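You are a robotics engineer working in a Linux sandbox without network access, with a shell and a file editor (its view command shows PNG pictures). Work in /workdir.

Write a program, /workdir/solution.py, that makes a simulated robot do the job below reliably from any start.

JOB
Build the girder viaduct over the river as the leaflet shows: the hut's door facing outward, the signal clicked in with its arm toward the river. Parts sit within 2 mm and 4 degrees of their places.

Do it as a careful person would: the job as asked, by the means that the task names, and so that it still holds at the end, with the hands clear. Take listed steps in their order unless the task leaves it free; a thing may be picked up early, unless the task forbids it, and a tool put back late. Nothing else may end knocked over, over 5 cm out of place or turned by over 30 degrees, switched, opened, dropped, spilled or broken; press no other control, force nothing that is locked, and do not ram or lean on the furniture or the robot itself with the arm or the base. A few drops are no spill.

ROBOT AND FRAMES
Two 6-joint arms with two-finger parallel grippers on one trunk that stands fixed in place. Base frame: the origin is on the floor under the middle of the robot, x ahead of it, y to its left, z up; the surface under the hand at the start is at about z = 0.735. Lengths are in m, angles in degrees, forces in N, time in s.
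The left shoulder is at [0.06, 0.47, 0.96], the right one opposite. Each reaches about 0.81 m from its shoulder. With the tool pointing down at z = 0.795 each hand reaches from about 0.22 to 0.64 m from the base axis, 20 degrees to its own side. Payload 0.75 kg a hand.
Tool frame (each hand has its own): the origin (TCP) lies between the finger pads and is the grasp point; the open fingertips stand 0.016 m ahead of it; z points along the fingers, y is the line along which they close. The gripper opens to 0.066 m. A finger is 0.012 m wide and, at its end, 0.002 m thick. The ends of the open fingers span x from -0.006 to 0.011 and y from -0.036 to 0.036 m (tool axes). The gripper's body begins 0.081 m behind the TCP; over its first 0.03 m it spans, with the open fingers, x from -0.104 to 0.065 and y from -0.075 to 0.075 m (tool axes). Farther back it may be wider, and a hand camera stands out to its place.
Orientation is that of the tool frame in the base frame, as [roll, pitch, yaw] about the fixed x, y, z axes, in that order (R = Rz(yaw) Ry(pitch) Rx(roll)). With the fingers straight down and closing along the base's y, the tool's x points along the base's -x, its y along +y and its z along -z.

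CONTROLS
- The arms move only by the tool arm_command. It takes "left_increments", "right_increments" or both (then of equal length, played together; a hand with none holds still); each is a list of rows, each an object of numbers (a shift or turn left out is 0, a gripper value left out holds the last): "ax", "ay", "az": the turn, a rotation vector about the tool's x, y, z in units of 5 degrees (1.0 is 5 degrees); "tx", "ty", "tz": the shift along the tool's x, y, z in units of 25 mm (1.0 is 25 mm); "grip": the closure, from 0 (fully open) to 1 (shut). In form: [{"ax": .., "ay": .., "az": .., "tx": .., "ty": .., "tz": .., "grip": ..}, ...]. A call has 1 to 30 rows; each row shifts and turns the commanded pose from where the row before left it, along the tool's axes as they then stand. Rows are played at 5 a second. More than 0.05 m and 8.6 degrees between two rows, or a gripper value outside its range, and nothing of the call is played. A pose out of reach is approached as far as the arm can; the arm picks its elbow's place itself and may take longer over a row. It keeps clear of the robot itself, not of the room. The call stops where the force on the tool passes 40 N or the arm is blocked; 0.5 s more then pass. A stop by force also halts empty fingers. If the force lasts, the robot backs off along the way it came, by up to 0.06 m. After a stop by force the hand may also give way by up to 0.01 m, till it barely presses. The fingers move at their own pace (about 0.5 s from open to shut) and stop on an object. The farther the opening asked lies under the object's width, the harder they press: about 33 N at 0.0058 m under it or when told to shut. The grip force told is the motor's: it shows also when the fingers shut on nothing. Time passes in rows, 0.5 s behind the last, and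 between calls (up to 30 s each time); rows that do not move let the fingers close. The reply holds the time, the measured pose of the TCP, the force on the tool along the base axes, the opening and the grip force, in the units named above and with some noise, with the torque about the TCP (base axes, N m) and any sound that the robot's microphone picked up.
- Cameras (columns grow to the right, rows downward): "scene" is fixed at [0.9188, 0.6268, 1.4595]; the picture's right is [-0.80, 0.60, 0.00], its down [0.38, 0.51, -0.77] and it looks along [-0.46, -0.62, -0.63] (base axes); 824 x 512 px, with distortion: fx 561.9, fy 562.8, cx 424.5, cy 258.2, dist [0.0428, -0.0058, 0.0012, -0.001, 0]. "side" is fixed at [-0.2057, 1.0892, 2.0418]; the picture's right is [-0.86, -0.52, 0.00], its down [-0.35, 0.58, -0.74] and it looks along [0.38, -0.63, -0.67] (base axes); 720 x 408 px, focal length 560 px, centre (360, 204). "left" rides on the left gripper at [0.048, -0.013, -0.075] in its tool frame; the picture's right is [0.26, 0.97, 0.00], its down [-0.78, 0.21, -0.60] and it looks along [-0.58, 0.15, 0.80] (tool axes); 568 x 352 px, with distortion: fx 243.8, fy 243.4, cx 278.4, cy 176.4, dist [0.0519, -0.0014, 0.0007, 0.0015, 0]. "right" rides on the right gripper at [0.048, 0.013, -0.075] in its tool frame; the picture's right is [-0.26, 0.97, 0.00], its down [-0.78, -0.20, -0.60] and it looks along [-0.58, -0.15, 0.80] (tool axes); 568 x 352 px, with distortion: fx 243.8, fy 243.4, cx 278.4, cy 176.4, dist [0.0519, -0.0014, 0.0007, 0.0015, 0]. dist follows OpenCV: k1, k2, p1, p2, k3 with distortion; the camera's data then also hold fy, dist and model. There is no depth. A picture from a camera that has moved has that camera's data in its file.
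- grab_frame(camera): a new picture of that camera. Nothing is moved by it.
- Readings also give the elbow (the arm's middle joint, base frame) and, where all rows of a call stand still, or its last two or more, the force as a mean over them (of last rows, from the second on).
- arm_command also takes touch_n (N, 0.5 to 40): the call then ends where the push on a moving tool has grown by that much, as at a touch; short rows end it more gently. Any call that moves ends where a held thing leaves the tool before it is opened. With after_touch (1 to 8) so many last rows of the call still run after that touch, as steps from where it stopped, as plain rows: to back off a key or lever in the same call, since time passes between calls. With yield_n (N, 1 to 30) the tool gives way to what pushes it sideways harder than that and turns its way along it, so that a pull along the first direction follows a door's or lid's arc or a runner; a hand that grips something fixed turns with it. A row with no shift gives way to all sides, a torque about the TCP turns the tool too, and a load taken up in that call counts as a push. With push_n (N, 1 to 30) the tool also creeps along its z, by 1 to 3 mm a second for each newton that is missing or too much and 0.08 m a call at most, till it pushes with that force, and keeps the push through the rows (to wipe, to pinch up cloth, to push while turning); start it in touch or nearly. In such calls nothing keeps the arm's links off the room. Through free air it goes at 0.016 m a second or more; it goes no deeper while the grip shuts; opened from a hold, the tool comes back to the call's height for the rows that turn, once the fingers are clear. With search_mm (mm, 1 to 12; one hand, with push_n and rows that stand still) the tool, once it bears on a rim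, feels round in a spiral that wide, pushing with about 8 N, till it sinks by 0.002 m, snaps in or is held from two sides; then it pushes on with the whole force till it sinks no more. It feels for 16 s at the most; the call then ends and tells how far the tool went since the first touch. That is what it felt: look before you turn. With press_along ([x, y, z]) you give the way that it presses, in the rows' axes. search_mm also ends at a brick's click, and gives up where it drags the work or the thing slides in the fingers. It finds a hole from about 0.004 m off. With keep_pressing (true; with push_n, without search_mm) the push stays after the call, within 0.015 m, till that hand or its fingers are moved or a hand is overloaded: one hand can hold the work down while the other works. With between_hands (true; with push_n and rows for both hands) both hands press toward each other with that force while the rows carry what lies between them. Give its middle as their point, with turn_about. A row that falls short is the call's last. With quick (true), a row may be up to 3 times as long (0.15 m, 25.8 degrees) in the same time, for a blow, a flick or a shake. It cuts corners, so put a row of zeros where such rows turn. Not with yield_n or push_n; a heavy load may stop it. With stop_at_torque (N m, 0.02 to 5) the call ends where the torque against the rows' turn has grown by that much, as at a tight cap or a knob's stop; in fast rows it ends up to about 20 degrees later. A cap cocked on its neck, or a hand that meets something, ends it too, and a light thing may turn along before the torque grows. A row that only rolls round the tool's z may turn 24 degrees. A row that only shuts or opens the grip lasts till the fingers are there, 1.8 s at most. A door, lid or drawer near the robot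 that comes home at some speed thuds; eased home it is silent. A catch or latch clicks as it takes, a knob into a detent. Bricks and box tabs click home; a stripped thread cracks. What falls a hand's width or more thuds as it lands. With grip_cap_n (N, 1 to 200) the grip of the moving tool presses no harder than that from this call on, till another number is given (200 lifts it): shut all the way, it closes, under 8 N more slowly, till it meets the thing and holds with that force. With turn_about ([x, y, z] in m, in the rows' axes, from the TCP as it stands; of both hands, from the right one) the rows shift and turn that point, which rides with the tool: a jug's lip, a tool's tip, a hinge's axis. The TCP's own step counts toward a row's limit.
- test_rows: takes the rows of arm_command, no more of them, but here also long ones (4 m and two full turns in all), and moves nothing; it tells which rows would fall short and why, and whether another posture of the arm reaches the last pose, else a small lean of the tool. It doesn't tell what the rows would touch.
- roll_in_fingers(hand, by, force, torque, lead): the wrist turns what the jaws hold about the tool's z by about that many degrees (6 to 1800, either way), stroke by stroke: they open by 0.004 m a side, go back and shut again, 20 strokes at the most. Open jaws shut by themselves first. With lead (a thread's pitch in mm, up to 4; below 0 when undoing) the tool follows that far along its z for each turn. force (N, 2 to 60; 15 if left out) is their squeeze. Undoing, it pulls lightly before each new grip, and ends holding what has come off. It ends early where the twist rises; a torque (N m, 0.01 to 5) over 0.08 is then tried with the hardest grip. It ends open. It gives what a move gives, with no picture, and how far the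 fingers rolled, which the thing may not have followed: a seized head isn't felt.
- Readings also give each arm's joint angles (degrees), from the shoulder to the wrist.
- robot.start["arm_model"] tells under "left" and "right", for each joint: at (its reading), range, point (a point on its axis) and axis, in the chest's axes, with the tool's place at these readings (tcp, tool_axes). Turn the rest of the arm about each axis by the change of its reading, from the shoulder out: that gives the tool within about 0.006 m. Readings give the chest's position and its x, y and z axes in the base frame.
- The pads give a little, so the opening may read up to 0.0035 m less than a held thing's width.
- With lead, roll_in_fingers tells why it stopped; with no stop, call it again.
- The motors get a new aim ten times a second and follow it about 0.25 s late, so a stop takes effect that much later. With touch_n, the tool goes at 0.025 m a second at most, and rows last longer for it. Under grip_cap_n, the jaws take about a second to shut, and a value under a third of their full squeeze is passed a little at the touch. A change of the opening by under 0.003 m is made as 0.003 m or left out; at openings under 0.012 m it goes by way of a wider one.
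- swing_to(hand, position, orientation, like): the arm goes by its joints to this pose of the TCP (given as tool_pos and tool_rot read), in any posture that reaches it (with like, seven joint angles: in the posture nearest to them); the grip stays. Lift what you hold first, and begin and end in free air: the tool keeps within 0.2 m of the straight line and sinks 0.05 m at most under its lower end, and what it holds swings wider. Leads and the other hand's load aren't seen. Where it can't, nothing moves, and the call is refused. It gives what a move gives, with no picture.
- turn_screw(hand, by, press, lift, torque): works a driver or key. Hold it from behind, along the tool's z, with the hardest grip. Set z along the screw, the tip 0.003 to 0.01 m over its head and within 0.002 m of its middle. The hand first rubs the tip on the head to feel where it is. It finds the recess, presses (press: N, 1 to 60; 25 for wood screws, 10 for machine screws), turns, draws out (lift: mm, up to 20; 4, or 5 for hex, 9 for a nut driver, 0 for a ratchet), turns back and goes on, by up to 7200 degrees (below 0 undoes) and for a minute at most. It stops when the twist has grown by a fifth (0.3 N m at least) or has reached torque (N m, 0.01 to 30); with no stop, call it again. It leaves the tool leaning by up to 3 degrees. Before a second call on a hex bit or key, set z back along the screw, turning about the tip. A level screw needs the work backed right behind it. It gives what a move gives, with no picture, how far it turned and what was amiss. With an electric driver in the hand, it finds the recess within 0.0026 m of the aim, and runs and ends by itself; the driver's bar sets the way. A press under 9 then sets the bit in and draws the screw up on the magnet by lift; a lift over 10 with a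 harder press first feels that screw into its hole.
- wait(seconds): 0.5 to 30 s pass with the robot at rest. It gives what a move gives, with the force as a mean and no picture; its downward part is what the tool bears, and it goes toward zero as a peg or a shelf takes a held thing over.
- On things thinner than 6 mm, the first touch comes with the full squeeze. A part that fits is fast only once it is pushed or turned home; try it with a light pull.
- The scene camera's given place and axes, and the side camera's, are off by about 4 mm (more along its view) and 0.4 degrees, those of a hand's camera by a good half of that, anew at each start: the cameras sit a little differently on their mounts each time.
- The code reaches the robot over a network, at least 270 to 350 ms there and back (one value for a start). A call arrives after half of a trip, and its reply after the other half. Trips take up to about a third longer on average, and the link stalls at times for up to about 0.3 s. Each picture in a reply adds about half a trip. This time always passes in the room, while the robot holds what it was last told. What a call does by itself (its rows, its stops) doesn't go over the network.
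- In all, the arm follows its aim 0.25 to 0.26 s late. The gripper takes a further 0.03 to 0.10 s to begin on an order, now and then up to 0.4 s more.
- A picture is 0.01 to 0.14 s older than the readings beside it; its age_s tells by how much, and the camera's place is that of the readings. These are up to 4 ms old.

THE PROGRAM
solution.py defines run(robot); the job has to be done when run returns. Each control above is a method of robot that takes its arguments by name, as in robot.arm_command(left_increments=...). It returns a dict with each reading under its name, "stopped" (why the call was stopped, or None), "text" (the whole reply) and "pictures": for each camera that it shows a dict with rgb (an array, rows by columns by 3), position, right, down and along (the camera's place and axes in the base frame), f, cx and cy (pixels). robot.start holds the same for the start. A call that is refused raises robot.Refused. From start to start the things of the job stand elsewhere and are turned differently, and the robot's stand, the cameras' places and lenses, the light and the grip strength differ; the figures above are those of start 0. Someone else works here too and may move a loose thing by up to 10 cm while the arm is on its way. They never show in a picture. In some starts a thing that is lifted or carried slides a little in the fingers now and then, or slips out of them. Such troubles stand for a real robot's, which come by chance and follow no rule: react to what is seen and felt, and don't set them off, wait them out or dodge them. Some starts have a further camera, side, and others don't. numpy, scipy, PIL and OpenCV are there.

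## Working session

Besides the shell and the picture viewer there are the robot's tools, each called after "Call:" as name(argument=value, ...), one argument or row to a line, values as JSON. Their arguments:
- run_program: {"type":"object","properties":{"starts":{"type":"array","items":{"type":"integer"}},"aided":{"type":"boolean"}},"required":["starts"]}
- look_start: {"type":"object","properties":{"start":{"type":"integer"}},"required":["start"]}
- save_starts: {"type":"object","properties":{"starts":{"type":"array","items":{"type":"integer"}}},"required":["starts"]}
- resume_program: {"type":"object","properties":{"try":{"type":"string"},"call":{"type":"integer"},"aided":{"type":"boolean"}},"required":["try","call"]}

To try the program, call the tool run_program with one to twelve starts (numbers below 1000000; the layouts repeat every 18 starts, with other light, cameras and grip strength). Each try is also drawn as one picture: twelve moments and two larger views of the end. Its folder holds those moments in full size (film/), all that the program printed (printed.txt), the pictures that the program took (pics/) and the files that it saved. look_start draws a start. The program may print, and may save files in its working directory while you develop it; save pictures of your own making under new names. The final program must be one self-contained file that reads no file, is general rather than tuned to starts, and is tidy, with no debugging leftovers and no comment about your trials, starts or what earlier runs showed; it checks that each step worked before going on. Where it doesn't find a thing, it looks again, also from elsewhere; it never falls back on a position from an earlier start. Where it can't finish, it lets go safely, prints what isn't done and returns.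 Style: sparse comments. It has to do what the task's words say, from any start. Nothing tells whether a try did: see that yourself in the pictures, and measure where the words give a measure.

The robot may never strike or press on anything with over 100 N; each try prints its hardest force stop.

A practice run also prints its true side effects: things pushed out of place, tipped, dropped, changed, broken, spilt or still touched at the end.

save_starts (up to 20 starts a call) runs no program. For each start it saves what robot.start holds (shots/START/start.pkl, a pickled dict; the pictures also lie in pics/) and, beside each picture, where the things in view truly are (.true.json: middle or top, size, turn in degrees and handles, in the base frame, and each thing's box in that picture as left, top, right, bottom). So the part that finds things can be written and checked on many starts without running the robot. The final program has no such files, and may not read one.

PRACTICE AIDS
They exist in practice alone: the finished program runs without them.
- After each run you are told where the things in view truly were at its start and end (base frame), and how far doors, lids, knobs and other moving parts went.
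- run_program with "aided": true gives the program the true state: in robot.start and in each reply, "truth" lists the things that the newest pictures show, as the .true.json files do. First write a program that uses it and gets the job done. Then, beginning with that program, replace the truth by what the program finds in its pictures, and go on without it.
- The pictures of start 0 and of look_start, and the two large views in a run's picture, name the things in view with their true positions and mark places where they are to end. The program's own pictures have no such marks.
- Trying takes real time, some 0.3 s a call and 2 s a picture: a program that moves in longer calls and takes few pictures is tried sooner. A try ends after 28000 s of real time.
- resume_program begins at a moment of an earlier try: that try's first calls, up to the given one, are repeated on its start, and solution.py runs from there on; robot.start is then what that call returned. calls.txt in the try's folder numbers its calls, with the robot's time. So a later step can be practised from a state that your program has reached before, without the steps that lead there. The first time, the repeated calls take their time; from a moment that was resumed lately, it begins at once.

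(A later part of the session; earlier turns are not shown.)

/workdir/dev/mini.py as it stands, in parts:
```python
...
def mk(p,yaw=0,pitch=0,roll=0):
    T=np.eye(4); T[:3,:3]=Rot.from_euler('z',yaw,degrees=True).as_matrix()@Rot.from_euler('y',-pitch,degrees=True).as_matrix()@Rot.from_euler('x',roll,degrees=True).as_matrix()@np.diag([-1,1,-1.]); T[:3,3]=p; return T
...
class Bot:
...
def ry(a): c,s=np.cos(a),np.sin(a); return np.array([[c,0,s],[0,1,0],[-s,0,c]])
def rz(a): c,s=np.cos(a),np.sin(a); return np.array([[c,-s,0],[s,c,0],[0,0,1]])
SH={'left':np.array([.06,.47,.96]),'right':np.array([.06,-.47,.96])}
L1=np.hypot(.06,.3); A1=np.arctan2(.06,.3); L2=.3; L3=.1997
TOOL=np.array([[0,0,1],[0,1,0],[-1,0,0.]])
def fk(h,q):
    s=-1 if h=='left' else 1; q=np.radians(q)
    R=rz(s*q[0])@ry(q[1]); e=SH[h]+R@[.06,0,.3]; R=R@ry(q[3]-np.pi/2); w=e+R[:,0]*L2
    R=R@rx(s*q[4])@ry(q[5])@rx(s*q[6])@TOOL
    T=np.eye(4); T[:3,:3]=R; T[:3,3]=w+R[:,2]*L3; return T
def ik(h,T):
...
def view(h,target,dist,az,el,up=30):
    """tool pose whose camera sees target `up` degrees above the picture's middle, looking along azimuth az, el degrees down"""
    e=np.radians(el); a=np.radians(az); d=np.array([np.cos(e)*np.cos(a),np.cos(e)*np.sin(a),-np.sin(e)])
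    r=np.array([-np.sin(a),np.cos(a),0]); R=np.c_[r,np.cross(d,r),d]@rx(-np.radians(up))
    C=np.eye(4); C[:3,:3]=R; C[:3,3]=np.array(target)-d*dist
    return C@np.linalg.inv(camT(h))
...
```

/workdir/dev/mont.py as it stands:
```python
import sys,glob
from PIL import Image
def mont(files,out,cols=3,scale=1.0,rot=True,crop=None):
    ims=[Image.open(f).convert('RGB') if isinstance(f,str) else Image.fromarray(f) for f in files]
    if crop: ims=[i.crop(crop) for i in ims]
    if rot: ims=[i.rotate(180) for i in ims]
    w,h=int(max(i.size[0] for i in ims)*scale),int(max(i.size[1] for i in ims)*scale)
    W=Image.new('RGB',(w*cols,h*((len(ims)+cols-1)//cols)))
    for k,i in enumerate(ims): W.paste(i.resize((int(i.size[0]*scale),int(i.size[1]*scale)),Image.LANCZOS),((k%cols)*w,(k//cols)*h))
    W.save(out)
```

```bash
cd /workdir; grep -n -v "None \[\]" runs/004_start8/log.txt | grep -v SHOT | cut -c1-250| head -30; python3 - <<'E'
import sys,glob,pickle; sys.path.insert(0,'/workdir/dev')
from mont import mont
V=pickle.load(open('/workdir/runs/004_start8/views.pkl','rb'))
from collections import Counter; print(Counter(v[0] for v in V))
mont([v[2]['rgb'] for v in V if v[0] in('tall','abut')],'/workdir/dev/a.png',5,1.3,crop=(150,0,400,220))
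E
```

```text
30:none low [0.576, 0.294, 0.785]
45:none hut [0.385, 0.308, 0.775]
82:none ldeck [0.266, 0.294, 0.755]
99:none sgird [0.295, 0.09, 0.765]
118:none lgird [0.295, -0.03, 0.765]
137:left t 211.5 to [0.4323 0.0905 0.8343] err mm [100.6 -35.6  61.5] deg [ 14.2  11.9 -31.1] F [3.8, -3.7, 3.5] stopped in row 2 (left hand): the force on the tool passed its limit at 40 N (the readings are from after the stop); the commanded pose i
143:none riverLM [0.445, 0.02, 0.775]
146:left t 223.7 to [0.4471 0.0396 0.8314] err mm [80.4 21.2 62.6] deg [21.5 -1.8 63.3] F [0.3, 0.2, 1.2] stopped in row 2 (left hand): the force on the tool passed its limit at 40 N (the readings are from after the stop); the commanded pose is now t
150:none riverLM [0.445, 0.02, 0.775]
155:none riverLM [0.445, 0.02, 0.775]
165:none abut [0.366, -0.407, 0.8]
184:none abut2 [0.585, -0.3, 0.8]
199:none sdeck [0.322, -0.297, 0.755]
234:right t 362.0 to [ 0.4241 -0.1304  0.8371] err mm [ -15.5 -220.1  -55.8] deg [ 34.5 -30.4 -87.3] F [0.4, 0.6, -0.2] stopped in row 7 (right hand): the force on the tool passed its limit at 40 N (the readings are from after the stop); the commande
Counter({'tall': 8, 'signal': 8, 'riverL': 8, 'riverR': 8, 'riverRM': 8, 'low': 7, 'hut': 7, 'ldeck': 7, 'sgird': 7, 'lgird': 7, 'abut': 7, 'abut2': 7, 'sdeck': 7, 'riverLM': 5})
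```

View /workdir/dev/a.png

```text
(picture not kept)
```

```bash
cd /workdir; python3 - <<'E'
import sys,glob,pickle; sys.path.insert(0,'/workdir/dev')
from mont import mont
V=pickle.load(open('/workdir/runs/004_start8/views.pkl','rb'))
for i,v in enumerate(V): print(i,v[0],end='; ')
mont([v[2]['rgb'] for v in V if v[0] in('hut','signal')],'/workdir/dev/a.png',5,1.5,crop=(170,0,390,190))
mont([v[2]['rgb'] for v in V if v[0] in('sgird','lgird','sdeck')][:20],'/workdir/dev/b.png',4,1.3,crop=(120,0,430,180))
E
```

```text
0 tall; 1 tall; 2 tall; 3 tall; 4 tall; 5 tall; 6 tall; 7 tall; 8 low; 9 low; 10 low; 11 low; 12 low; 13 low; 14 low; 15 hut; 16 hut; 17 hut; 18 hut; 19 hut; 20 hut; 21 hut; 22 signal; 23 signal; 24 signal; 25 signal; 26 signal; 27 signal; 28 signal; 29 signal; 30 ldeck; 31 ldeck; 32 ldeck; 33 ldeck; 34 ldeck; 35 ldeck; 36 ldeck; 37 sgird; 38 sgird; 39 sgird; 40 sgird; 41 sgird; 42 sgird; 43 sgird; 44 lgird; 45 lgird; 46 lgird; 47 lgird; 48 lgird; 49 lgird; 50 lgird; 51 riverL; 52 riverL; 53 riverL; 54 riverL; 55 riverL; 56 riverL; 57 riverL; 58 riverL; 59 riverLM; 60 riverLM; 61 riverLM; 62 riverLM; 63 riverLM; 64 abut; 65 abut; 66 abut; 67 abut; 68 abut; 69 abut; 70 abut; 71 abut2; 72 abut2; 73 abut2; 74 abut2; 75 abut2; 76 abut2; 77 abut2; 78 sdeck; 79 sdeck; 80 sdeck; 81 sdeck; 82 sdeck; 83 sdeck; 84 sdeck; 85 riverR; 86 riverR; 87 riverR; 88 riverR; 89 riverR; 90 riverR; 91 riverR; 92 riverR; 93 riverRM; 94 riverRM; 95 riverRM; 96 riverRM; 97 riverRM; 98 riverRM; 99 riverRM; 100 riverRM; 
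```

View /workdir/dev/a.png

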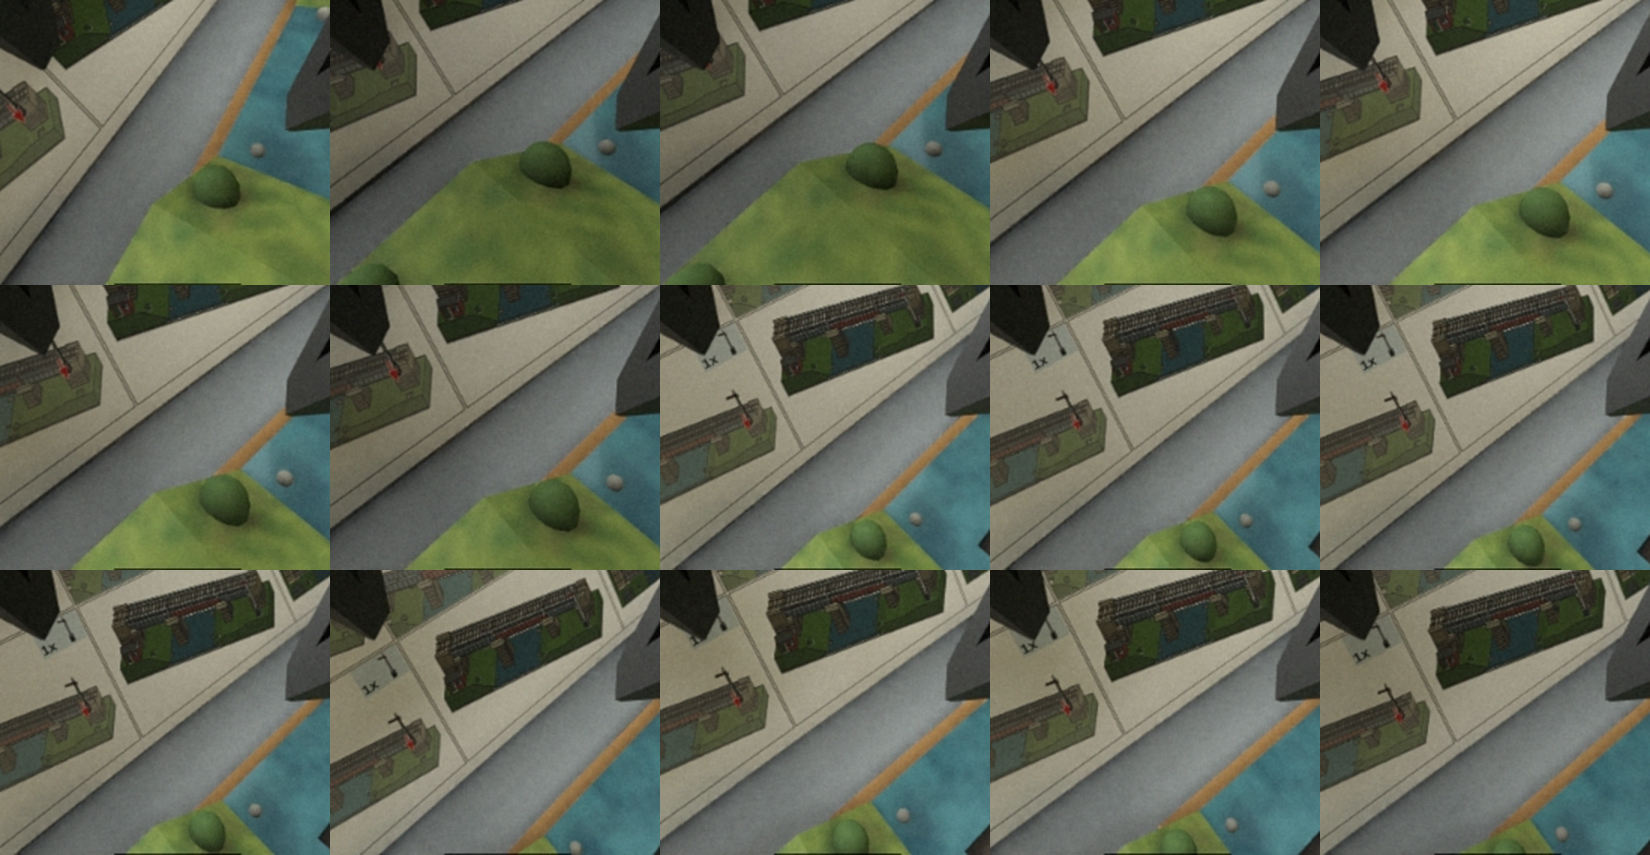

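View /workdir/dev/b.png

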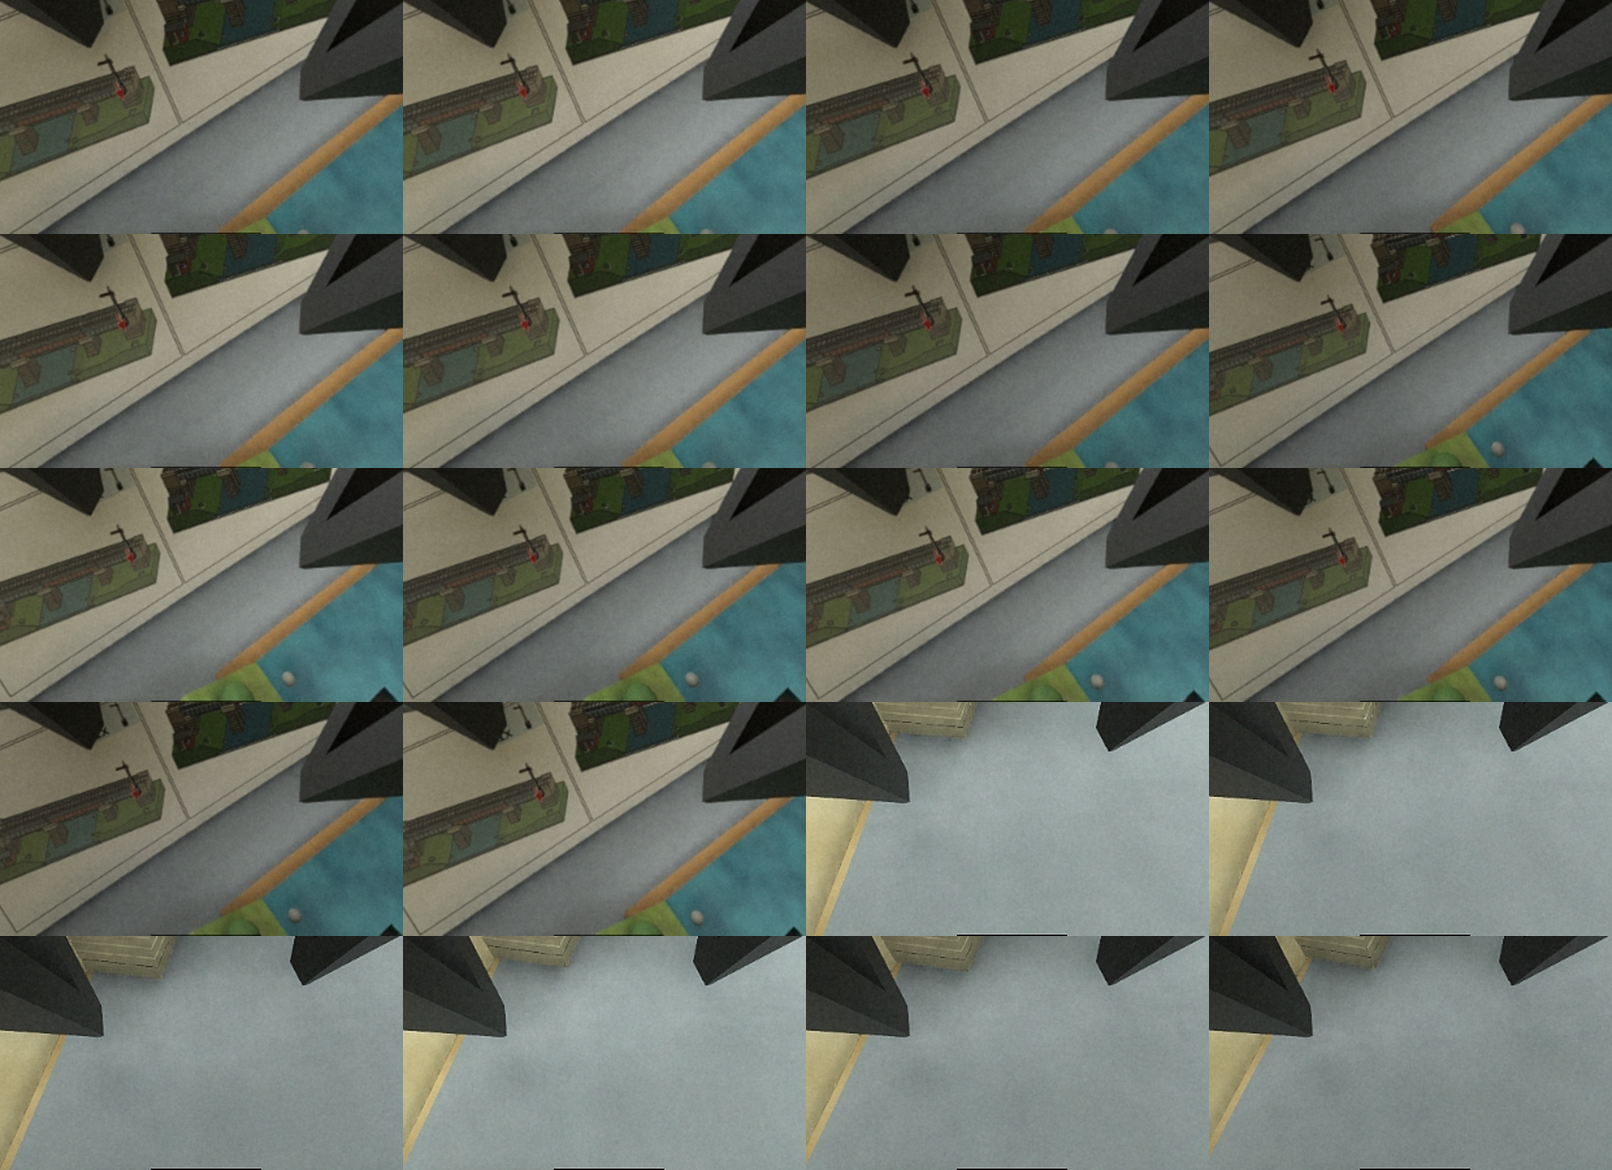

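```bash
cd /workdir; sed -n 1,40p runs/004_start8/log.txt | cut -c1-150; sed -n 137p runs/004_start8/log.txt; sed -n 234p runs/004_start8/log.txt; python3 - <<'E'
import pickle
V=pickle.load(open('/workdir/runs/004_start8/views.pkl','rb'))
for i in (4,14,15): print(i,V[i][3]['text'][:700],'\n')
E
```

```text
right t 1.7 to [ 0.3  -0.45  1.05] err mm [ 2.2  0.  -2.1] deg [ 0.   0.2 -0.3] F [5.4, 0.5, -0.4] None []
left t 2.8 to [0.3514 0.0055 0.9609] err mm [ 0.1 -0.1 -0.3] deg [-0.1 -0.1  0. ] F [5.4, -9.0, 2.3] None []
left t 8.5 to [0.469  0.2922 0.9   ] err mm [-0.8 -2.6  3.1] deg [-1.  -0.4  0.3] F [-3.9, 1.6, 0.8] None []
left t 9.8 to [0.469  0.2922 0.8461] err mm [ 1.9 -3.   5.7] deg [-0.8 -0.2 -0.1] F [1.4, 0.2, 3.7] None []
SHOT tall [0.475, 0.296, 0.8] 0.125 -152.7471886929278 65 [0.469 0.292 0.846]
left t 13.7 to [0.476  0.2967 0.8466] err mm [-0.5 -2.4 -3.1] deg [-0.5  0.3 -0.6] F [8.0, -3.0, -1.7] None []
SHOT tall [0.475, 0.296, 0.8] 0.125 -112.7471886929278 55 [0.476 0.297 0.847]
left t 18.0 to [0.4721 0.3047 0.8458] err mm [-1.7 -3.7 -6.4] deg [-0.7  0.9 -0.8] F [9.8, -2.0, -4.6] None []
SHOT tall [0.475, 0.296, 0.8] 0.125 -67.7471886929278 45 [0.472 0.305 0.846]
left t 22.2 to [0.4596 0.3031 0.8435] err mm [ 0.5 -2.  -3.5] deg [-0.2  1.  -1.8] F [8.0, -2.0, -3.4] None []
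SHOT tall [0.475, 0.296, 0.8] 0.125 -22.747188692927807 35 [0.46  0.303 0.843]
left t 25.2 to [0.4986 0.2868 0.8421] err mm [-38.8  14.6  -2. ] deg [-19.4 -43.   -1.3] F [7.9, -2.0, -3.4] None []
SHOT tall [0.475, 0.296, 0.8] 0.125 -22.747188692927807 85 [0.499 0.287 0.842]
left t 28.2 to [0.4663 0.2931 0.8458] err mm [-6.7  8.2 -5.4] deg [ -1.2  -9.4 -45.8] F [6.3, -2.7, -4.9] None []
SHOT tall [0.475, 0.296, 0.8] 0.125 22.252811307072193 45 [0.466 0.293 0.846]
left t 33.0 to [0.474  0.2953 0.8466] err mm [-8.7  3.6  1.5] deg [ -0.8 -10.4 -46. ] F [-6.6, 4.3, 0.5] None []
SHOT tall [0.475, 0.296, 0.8] 0.125 67.2528113070722 55 [0.474 0.295 0.847]
left t 37.0 to [0.4723 0.3026 0.8461] err mm [-3.4  1.   1.7] deg [ -0.6 -10.2 -46.5] F [-8.2, 4.1, 0.2] None []
SHOT tall [0.475, 0.296, 0.8] 0.125 107.2528113070722 65 [0.472 0.303 0.846]
left t 40.1 to [0.4723 0.3026 0.9   ] err mm [-13.5   5.6 -10.5] deg [ -0.6  -9.1 -46. ] F [0.5, -0.6, -6.2] None []
left t 43.4 to [0.5685 0.2887 0.9   ] err mm [-65.9 -36.4  11.1] deg [  4.8 -10.1 -73.7] F [-9.7, 5.5, -0.6] None []
left t 44.8 to [0.5685 0.2887 0.8266] err mm [-52.5 -43.1  16.7] deg [  4.7 -10.6 -73.8] F [1.8, -1.5, 2.4] None []
SHOT low [0.576, 0.294, 0.785] 0.12 -148.83375291265884 65 [0.568 0.289 0.827]
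left t 48.2 to [0.576  0.2921 0.8276] err mm [-60.2 -45.7  12.5] deg [  12.   -16.3 -101.1] F [-11.0, 5.8, 0.2] None []
SHOT low [0.576, 0.294, 0.785] 0.12 -108.83375291265884 55 [0.576 0.292 0.828]
left t 51.3 to [0.5741 0.2993 0.8272] err mm [-57.8 -53.1  12.4] deg [  29.1  -20.1 -140.7] F [-9.9, 6.8, 1.4] None []
SHOT low [0.576, 0.294, 0.785] 0.12 -63.83375291265884 45 [0.574 0.299 0.827]
left t 54.3 to [0.564  0.2987 0.8256] err mm [-47.6 -52.4  14.2] deg [-52.7  12.6 164.7] F [-11.1, 5.0, 0.6] None []
SHOT low [0.576, 0.294, 0.785] 0.12 -18.83375291265884 35 [0.564 0.299 0.826]
none low [0.576, 0.294, 0.785]
left t 57.3 to [0.5707 0.2921 0.8272] err mm [-53.5 -46.    8.6] deg [-33.5  -7.8 128. ] F [6.4, -3.6, -0.2] None []
SHOT low [0.576, 0.294, 0.785] 0.12 26.16624708734116 45 [0.571 0.292 0.827]
left t 60.5 to [0.576  0.2959 0.8276] err mm [-61.4 -47.8  -0.1] deg [-15.9 -14.5  91.8] F [11.5, -7.1, -3.2] None []
SHOT low [0.576, 0.294, 0.785] 0.12 71.16624708734116 55 [0.576 0.296 0.828]
left t 64.5 to [0.5721 0.3023 0.8266] err mm [-58.9 -58.    6.2] deg [-16.7 -16.4  91.7] F [10.2, -4.6, 0.7] None []
SHOT low [0.576, 0.294, 0.785] 0.12 111.16624708734116 65 [0.572 0.302 0.827]
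left t 67.9 to [0.5721 0.3023 0.9   ] err mm [-85.1 -58.8  -4.2] deg [-16.2 -16.4  92. ] F [8.6, -4.5, -2.3] None []
left t 71.5 to [0.3788 0.3046 0.9   ] err mm [ 113.1 -252.1    9.7] deg [-16.9 -14.6  91.9] F [-9.8, 9.3, -1.0] None []
left t 73.0 to [0.3788 0.3046 0.8211] err mm [ 139.5 -253.6   14.4] deg [-16.6 -14.6  92.1] F [-9.3, 10.2, 1.6] None []
SHOT hut [0.385, 0.308, 0.775] 0.125 -156.49448990793138 65 [0.379 0.305 0.821]
left t 211.5 to [0.4323 0.0905 0.8343] err mm [100.6 -35.6  61.5] deg [ 14.2  11.9 -31.1] F [3.8, -3.7, 3.5] stopped in row 2 (left hand): the force on the tool passed its limit at 40 N (the readings are from after the stop); the commanded pose is now the measured one []
right t 362.0 to [ 0.4241 -0.1304  0.8371] err mm [ -15.5 -220.1  -55.8] deg [ 34.5 -30.4 -87.3] F [0.4, 0.6, -0.2] stopped in row 7 (right hand): the force on the tool passed its limit at 40 N (the readings are from after the stop); the commanded pose is now the measured one []
4 clock: 25.2
left_tool_pos: [0.4598, 0.3014, 0.8401]
left_tool_rot: [169.5, 36.0, 137.7]
left_contact_force: [7.9, -2.0, -3.4]
left_torque: [-0.05, 0.04, -0.18]
left_width: 0.066
left_grip_force: 0.1
left_joint angles: [22.2, 14.0, 0.0, 128.5, 76.9, 1.6, -93.1]
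left_elbow: [0.1812, 0.4209, 1.237]
left hand out of reach, approached as far as the arm can: row 1 (row 1: the arm can't take that pose from this posture; short by 0.006 m and 7.0 degrees)
right_tool_pos: [0.3008, -0.4497, 1.0485]
right_tool_rot: [179.9, -0.2, 179.7]
right_contact_force: [2.3, 0.2, -0.1]
right_torque: [-0.04, -0.12, 0.01]
right_width: 0.066
right_grip_force: 0.0
right_joint angles: [4.7, -22.0, 0.0, 114.4, 0.1, 87.9,  

14 clock: 64.5
left_tool_pos: [0.5132, 0.2443, 0.8328]
left_tool_rot: [174.7, -12.9, 9.2]
left_contact_force: [10.2, -4.6, 0.7]
left_torque: [0.27, 0.16, -0.11]
left_width: 0.066
left_grip_force: 0.0
left_joint angles: [27.8, 31.0, 0.0, 91.1, 175.0, -44.4, 39.5]
left_elbow: [0.242, 0.3739, 1.1859]
right_tool_pos: [0.3005, -0.4499, 1.0492]
right_tool_rot: [179.8, -0.1, 179.7]
right_contact_force: [0.5, -0.4, 0.3]
right_torque: [-0.01, 0.0, 0.03]
right_width: 0.066
right_grip_force: 0.1
right_joint angles: [4.6, -22.2, 0.0, 114.4, 0.2, 88.0, 4.9]
right_elbow: [0.002, -0.4751, 1.2599]
left joints allow a turn about the tool's z of: [0.0, 0.0]
chest position: [-0.0001, 0.0001, 0.9601]
chest axes: [ 

15 clock: 73.0
left_tool_pos: [0.5183, 0.051, 0.8355]
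left_tool_rot: [158.0, 12.0, 98.2]
left_contact_force: [-9.3, 10.2, 1.6]
left_torque: [0.1, 0.13, 0.07]
left_width: 0.066
left_grip_force: 0.1
left_joint angles: [46.0, 47.8, 0.0, 61.9, 165.2, -48.8, 154.2]
left_elbow: [0.2422, 0.2811, 1.1167]
right_tool_pos: [0.3005, -0.4499, 1.0492]
right_tool_rot: [179.8, -0.1, 179.7]
right_contact_force: [1.2, 0.0, 0.4]
right_torque: [0.03, 0.01, -0.02]
right_width: 0.066
right_grip_force: 0.0
right_joint angles: [4.6, -22.2, 0.0, 114.4, 0.2, 88.0, 4.9]
right_elbow: [0.002, -0.4751, 1.2599]
left joints allow a turn about the tool's z of: [330.0, -20.0]
chest position: [-0.0001, 0.0001, 0.9601]
chest axes 
```

```bash
cd /workdir; which gcc cc g++ clang; python3 --version; cat >> dev/mini.py <<'E'
def jrows(h,q0,q1,step=0.035,ang=7):
    n=1
    while True:
        Ts=[fk(h,q0+(q1-q0)*i/n) for i in range(n+1)]; out=[]; ok=True
        for A,B in zip(Ts,Ts[1:]):
            t=A[:3,:3].T@(B-A)[:3,3]; a=np.degrees(Rot.from_matrix(A[:3,:3].T@B[:3,:3]).as_rotvec())
            if np.linalg.norm(t)>step or np.linalg.norm(a)>ang: ok=False; break
            out.append(dict(zip(('tx','ty','tz','ax','ay','az'),map(float,np.r_[t/.025,a/5]))))
        if ok and np.abs(q1-q0).max()/n<10: return out
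        n+=1
def goq(b,h,q,**k):
    q0=ik0(h,b.cmd[h]); R=jrows(h,q0,q,**k)
    while R:
        b.last=b.r.arm_command(**{h+'_increments':R[:30]}); R=R[30:]
        if b.last['stopped'] or 'out of reach' in b.last['text']: print('TROUBLE',b.last['text']); raise SystemExit
    b.cmd[h]=fk(h,q)
def ik0(h,T):
    s=-1 if h=='left' else 1
    w=T[:3,3]-T[:3,2]*L3-SH[h]; az=np.arctan2(w[1],w[0]); r=np.hypot(w[0],w[1]); d=min(np.hypot(r,w[2]),L1+L2-1e-6)
    a=np.arccos((L1*L1+d*d-L2*L2)/(2*L1*d)); b=np.arccos((L1*L1+L2*L2-d*d)/(2*L1*L2))
    q2=np.arctan2(r,w[2])-a-A1; q4=np.pi-b+A1
    M=(rz(az)@ry(q2+q4-np.pi/2)).T@T[:3,:3]@TOOL.T
    q6=np.arccos(np.clip(M[0,0],-1,1)); q5=np.arctan2(M[1,0],-M[2,0]); q7=np.arctan2(M[0,1],M[0,2])
    return np.degrees([s*az,q2,0,q4,s*q5,q6,s*q7])
def good(q): return q is not None and q[5]>18 and abs(q[4])<110 and abs(q[6])<165 and q[1]<68 and q[3]>20
def shoot2(b,h,T):
    q=ik(h,T)
    if not good(q): return None
    U=b.cmd[h].copy(); U[2,3]=max(U[2,3],0.91); V=T.copy(); V[2,3]=max(V[2,3],0.91)
    qv=ik(h,V)
    if not good(qv): return None
    qu=ik0(h,U); lo=min(fk(h,qu+(qv-qu)*t)[2,3] for t in np.linspace(0,1,20))
    if lo<0.88: return None
    for x in (qu,qv,q): goq(b,h,x)
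    b.last=b.r.wait(seconds=0.5); return b.r.grab_frame(camera=h)['pictures'][h]
E
cat dev/mini.py > solution.py; cat >> solution.py <<'E'
import sys
def run(robot):
    sys.stdout=open('log.txt','w',buffering=1)
    b=Bot(robot); out=[]
    goq(b,'right',ik('right',mk([0.3,-0.45,1.05])))
    jobs=[('left','tall',[0.475,0.296,0.785],0.15),('left','low',[0.576,0.294,0.78],0.135),('left','hut',[0.385,0.308,0.77],0.135),
      ('left','signal',[0.39,0.198,0.80],0.18),('left','ldeck',[0.266,0.294,0.755],0.125),('left','sgird',[0.295,0.09,0.76],0.125),('left','lgird',[0.295,-0.03,0.76],0.135),
      ('left','riverL',[0.445,0.09,0.78],0.16),('left','riverLM',[0.445,0.02,0.775],0.16),
      ('right','abut',[0.366,-0.407,0.785],0.15),('right','sdeck',[0.322,-0.297,0.755],0.115),('right','sgird2',[0.343,-0.19,0.76],0.115),('right','riverR',[0.445,-0.19,0.78],0.14),('right','riverRM',[0.445,-0.11,0.78],0.16)]
    for h,tag,t,d in jobs:
        if tag=='abut':
            U=b.cmd['left'].copy(); U[2,3]=0.93; goq(b,'left',ik0('left',U)); goq(b,'left',ik('left',mk([0.3,0.45,1.05])))
        az0=np.degrees(np.arctan2(t[1]-SH[h][1],t[0]-SH[h][0]))
        for da,el,up in [(-130,65,15),(-90,55,15),(-45,45,15),(0,38,15),(0,75,15),(45,45,15),(90,55,15),(130,65,15)]:
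            r=shoot2(b,h,view(h,t,d,az0+da,el,up))
            if r: out.append((tag,h,r,b.last,b.cmd[h]))
        pickle.dump(out,open('views.pkl','wb'))
    for h in ('right','left'):
        U=b.cmd[h].copy(); U[2,3]=max(0.93,U[2,3]); goq(b,h,ik0(h,U))
        goq(b,h,ik(h,mk([0.45,0.56 if h=='left' else -0.35,0.9],0,-25)))
        for g in (0,0.25,0.5,0.75,1,0):
            b.last=robot.arm_command(**{h+'_increments':[dict(grip=g)]})
            out.append(('grip',h,robot.grab_frame(camera=h)['pictures'][h],b.last,g))
    pickle.dump(out,open('views.pkl','wb'))
E
```

```text
Python 3.13.15which: no gcc in (/usr/local/sbin:/usr/local/bin:/usr/sbin:/usr/bin:/sbin:/bin)
which: no cc in (/usr/local/sbin:/usr/local/bin:/usr/sbin:/usr/bin:/sbin:/bin)
which: no g++ in (/usr/local/sbin:/usr/local/bin:/usr/sbin:/usr/bin:/sbin:/bin)
which: no clang in (/usr/local/sbin:/usr/local/bin:/usr/sbin:/usr/bin:/sbin:/bin)
```

Call:
run_program(
  starts=[8],
)

```text
start 8: the program ran to its end; ended at 809 s after 517 calls; force stops 0; side effects: none; picture: runs/005_start8/film.png
truly, at the start (base frame, m): tall pier middle [0.475, 0.296, 0.78], turned -113.0 degrees; low pier middle [0.576, 0.294, 0.772], turned -16.0 degrees; abutment middle [0.585, -0.3, 0.78], turned -103.0 degrees; abutment middle [0.366, -0.407, 0.78], turned 82.0 degrees; long girder middle [0.295, -0.05, 0.757], turned -90.0 degrees; short girder middle [0.295, 0.09, 0.757], turned -90.0 degrees; short girder middle [0.295, -0.19, 0.757], turned -90.0 degrees; long girder middle [0.343, -0.05, 0.757], turned -90.0 degrees; short girder middle [0.348, 0.198, 0.757], turned -93.0 degrees; short girder middle [0.343, -0.19, 0.757], turned -90.0 degrees; long track deck middle [0.266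, 0.294, 0.75], turned -91.0 degrees; short track deck middle [0.322, -0.297, 0.75], turned 83.0 degrees; short track deck middle [0.54, -0.412, 0.75], turned 81.0 degrees; brick hut middle [0.385, 0.308, 0.765], turned 132.0 degrees; semaphore signal middle [0.39, 0.198, 0.798], turned -90.0 degrees; river scene middle [0.455, -0.05, 0.766], turned -90.0 degrees
truly, at the end (base frame, m): tall pier middle [0.475, 0.296, 0.78], turned -113.0 degrees; low pier middle [0.576, 0.294, 0.772], turned -16.0 degrees; abutment middle [0.585, -0.3, 0.78], turned -103.0 degrees; abutment middle [0.366, -0.407, 0.78], turned 82.0 degrees; long girder middle [0.295, -0.05, 0.757], turned -90.0 degrees; short girder middle [0.295, 0.09, 0.757], turned -90.0 degrees; short girder middle [0.295, -0.19, 0.757], turned -90.0 degrees; long girder middle [0.343, -0.05, 0.757], turned -90.0 degrees; short girder middle [0.348, 0.198, 0.757], turned -93.0 degrees; short girder middle [0.343, -0.19, 0.757], turned -90.0 degrees; long track deck middle [0.266, 0.294, 0.75], turned -91.0 degrees; short track deck middle [0.322, -0.297, 0.75], turned 83.0 degrees; short track deck middle [0.54, -0.412, 0.75], turned 81.0 degrees; brick hut middle [0.385, 0.308, 0.765], turned 132.0 degrees; semaphore signal middle [0.39, 0.198, 0.798], turned -90.0 degrees; green club t-shirt middle [0.383, -0.58, 0.765], its own corners (two of the hem, then the upper outer ends) [[0.306, -0.559, 0.737], [0.372, -0.609, 0.74], [0.371, -0.666, 0.736], [0.328, -0.491, 0.736]], the middle of its top edge [0.482, -0.605, 0.744], 18% lying open
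```

```bash
cd /workdir; cat runs/005_start8/log.txt | head; python3 - <<'E'
import sys,glob,pickle; sys.path.insert(0,'/workdir/dev')
from mont import mont
V=pickle.load(open('/workdir/runs/005_start8/views.pkl','rb'))
d={}
for i,v in enumerate(V): d.setdefault(v[0],[]).append(i)
print({k:(v[0],v[-1]) for k,v in d.items()})
mont([v[2]['rgb'] for v in V if v[0] in('hut','signal')][:15],'/workdir/dev/a.png',5,1.6,crop=(190,20,380,200))
mont([V[i][2]['rgb'] for i in d['sgird'][1:7:2]+d['lgird'][1:7:2]+d['sdeck'][:6]],'/workdir/dev/b.png',3,1.6,crop=(120,10,440,180))
E
```

```text
{'tall': (0, 6), 'low': (7, 14), 'hut': (15, 21), 'signal': (22, 28), 'ldeck': (29, 35), 'sgird': (36, 42), 'lgird': (43, 49), 'riverL': (50, 56), 'riverLM': (57, 59), 'abut': (60, 66), 'sdeck': (67, 73), 'sgird2': (74, 80), 'riverR': (81, 87), 'riverRM': (88, 94), 'grip': (95, 106)}
```

View /workdir/dev/a.png

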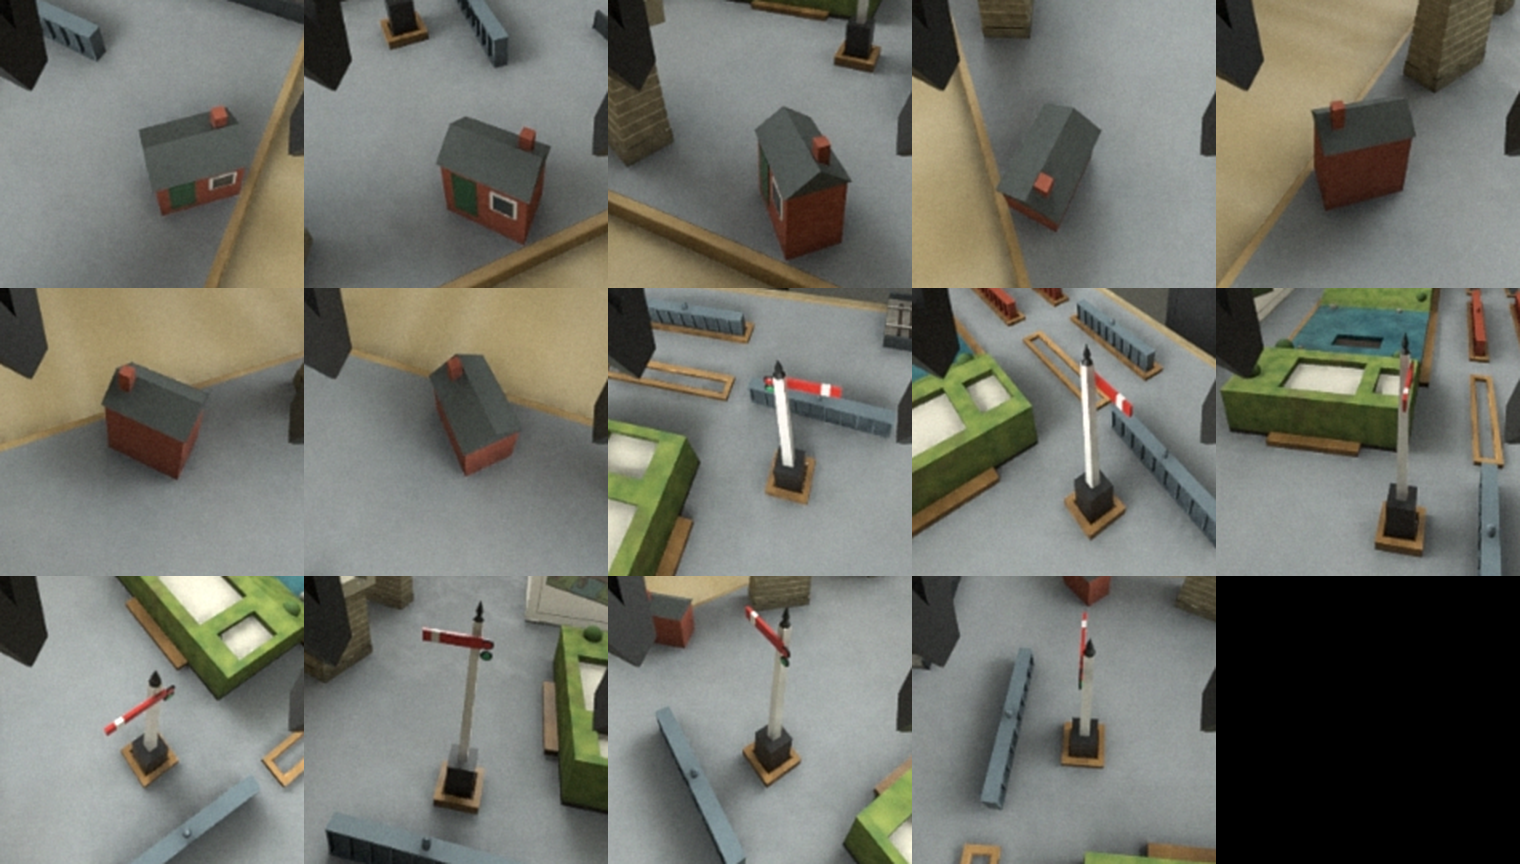

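View /workdir/dev/b.png

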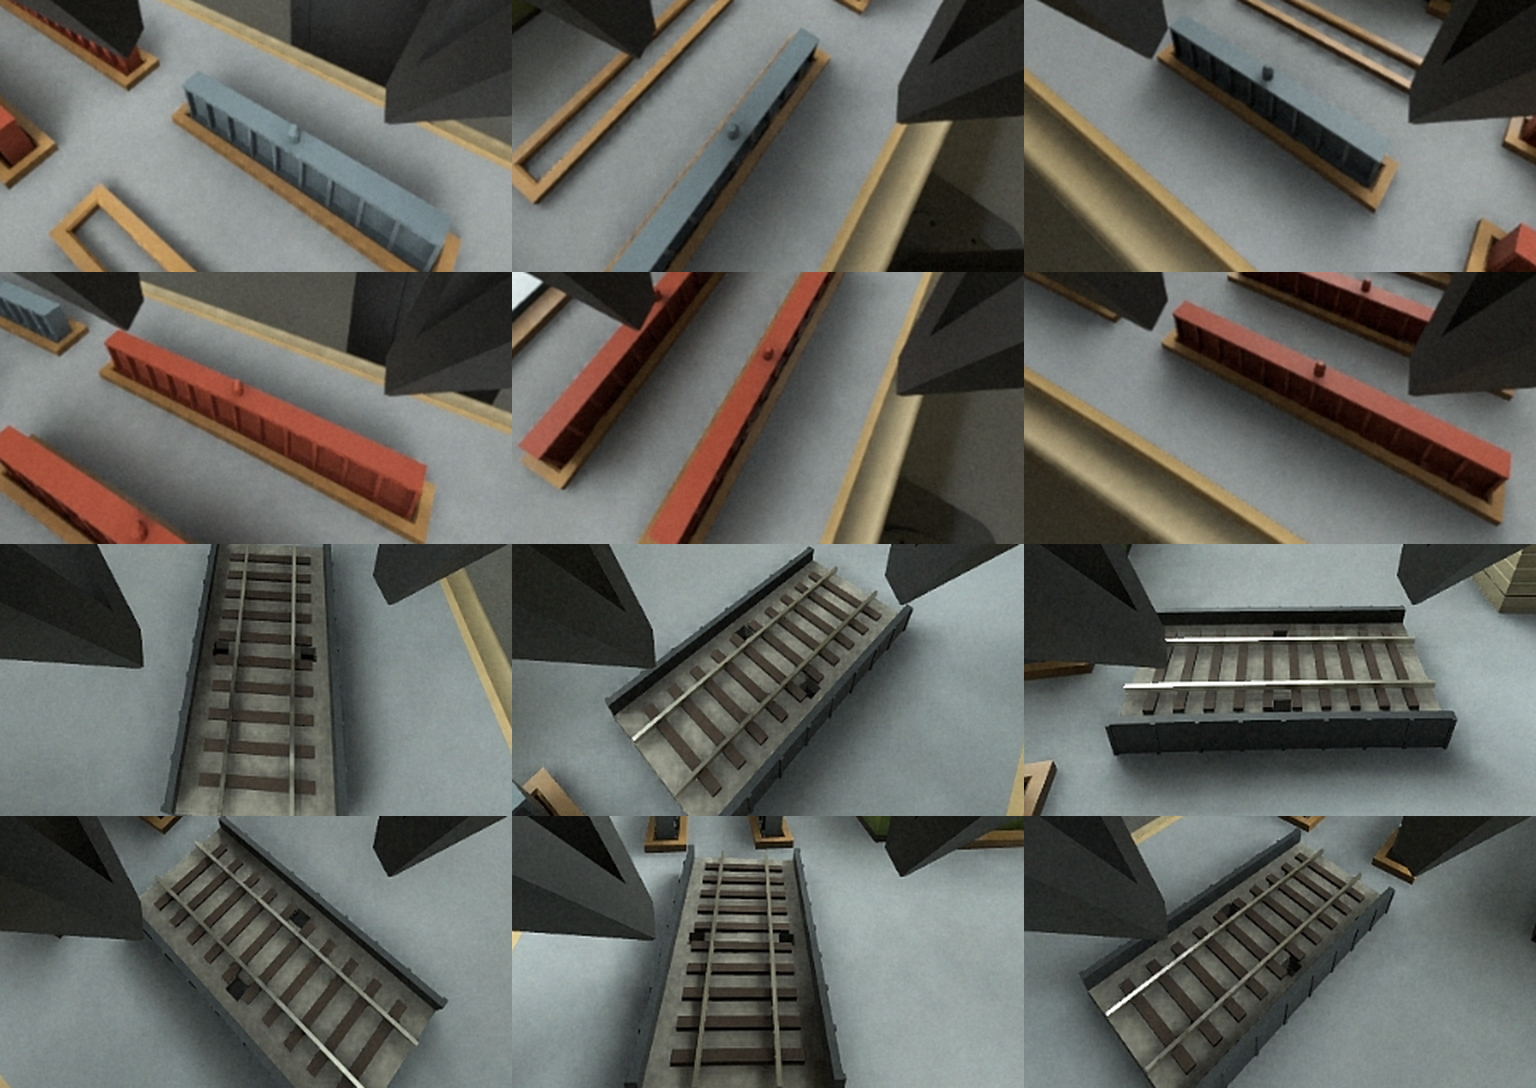

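```bash
cd /workdir; python3 - <<'E'
import sys,glob,pickle; sys.path.insert(0,'/workdir/dev')
from mont import mont
V=pickle.load(open('/workdir/runs/005_start8/views.pkl','rb'))
mont([V[i][2]['rgb'] for i in (51,53,58,82,84,86,89,91,93)],'/workdir/dev/a.png',3,1.3,crop=(80,0,490,230))
mont([V[i][2]['rgb'] for i in (95,97,99,101,103,105)],'/workdir/dev/b.png',3,0.9,rot=False)
print([(v[1],v[4],v[3][v[1]+'_width']) for v in V[95:]])
E
```

```text
[('right', 0, 0.066), ('right', 0.25, 0.0499), ('right', 0.5, 0.0329), ('right', 0.75, 0.017), ('right', 1, 0.0), ('right', 0, 0.066), ('left', 0, 0.066), ('left', 0.25, 0.0499), ('left', 0.5, 0.0329), ('left', 0.75, 0.0161), ('left', 1, 0.0), ('left', 0, 0.066)]
```

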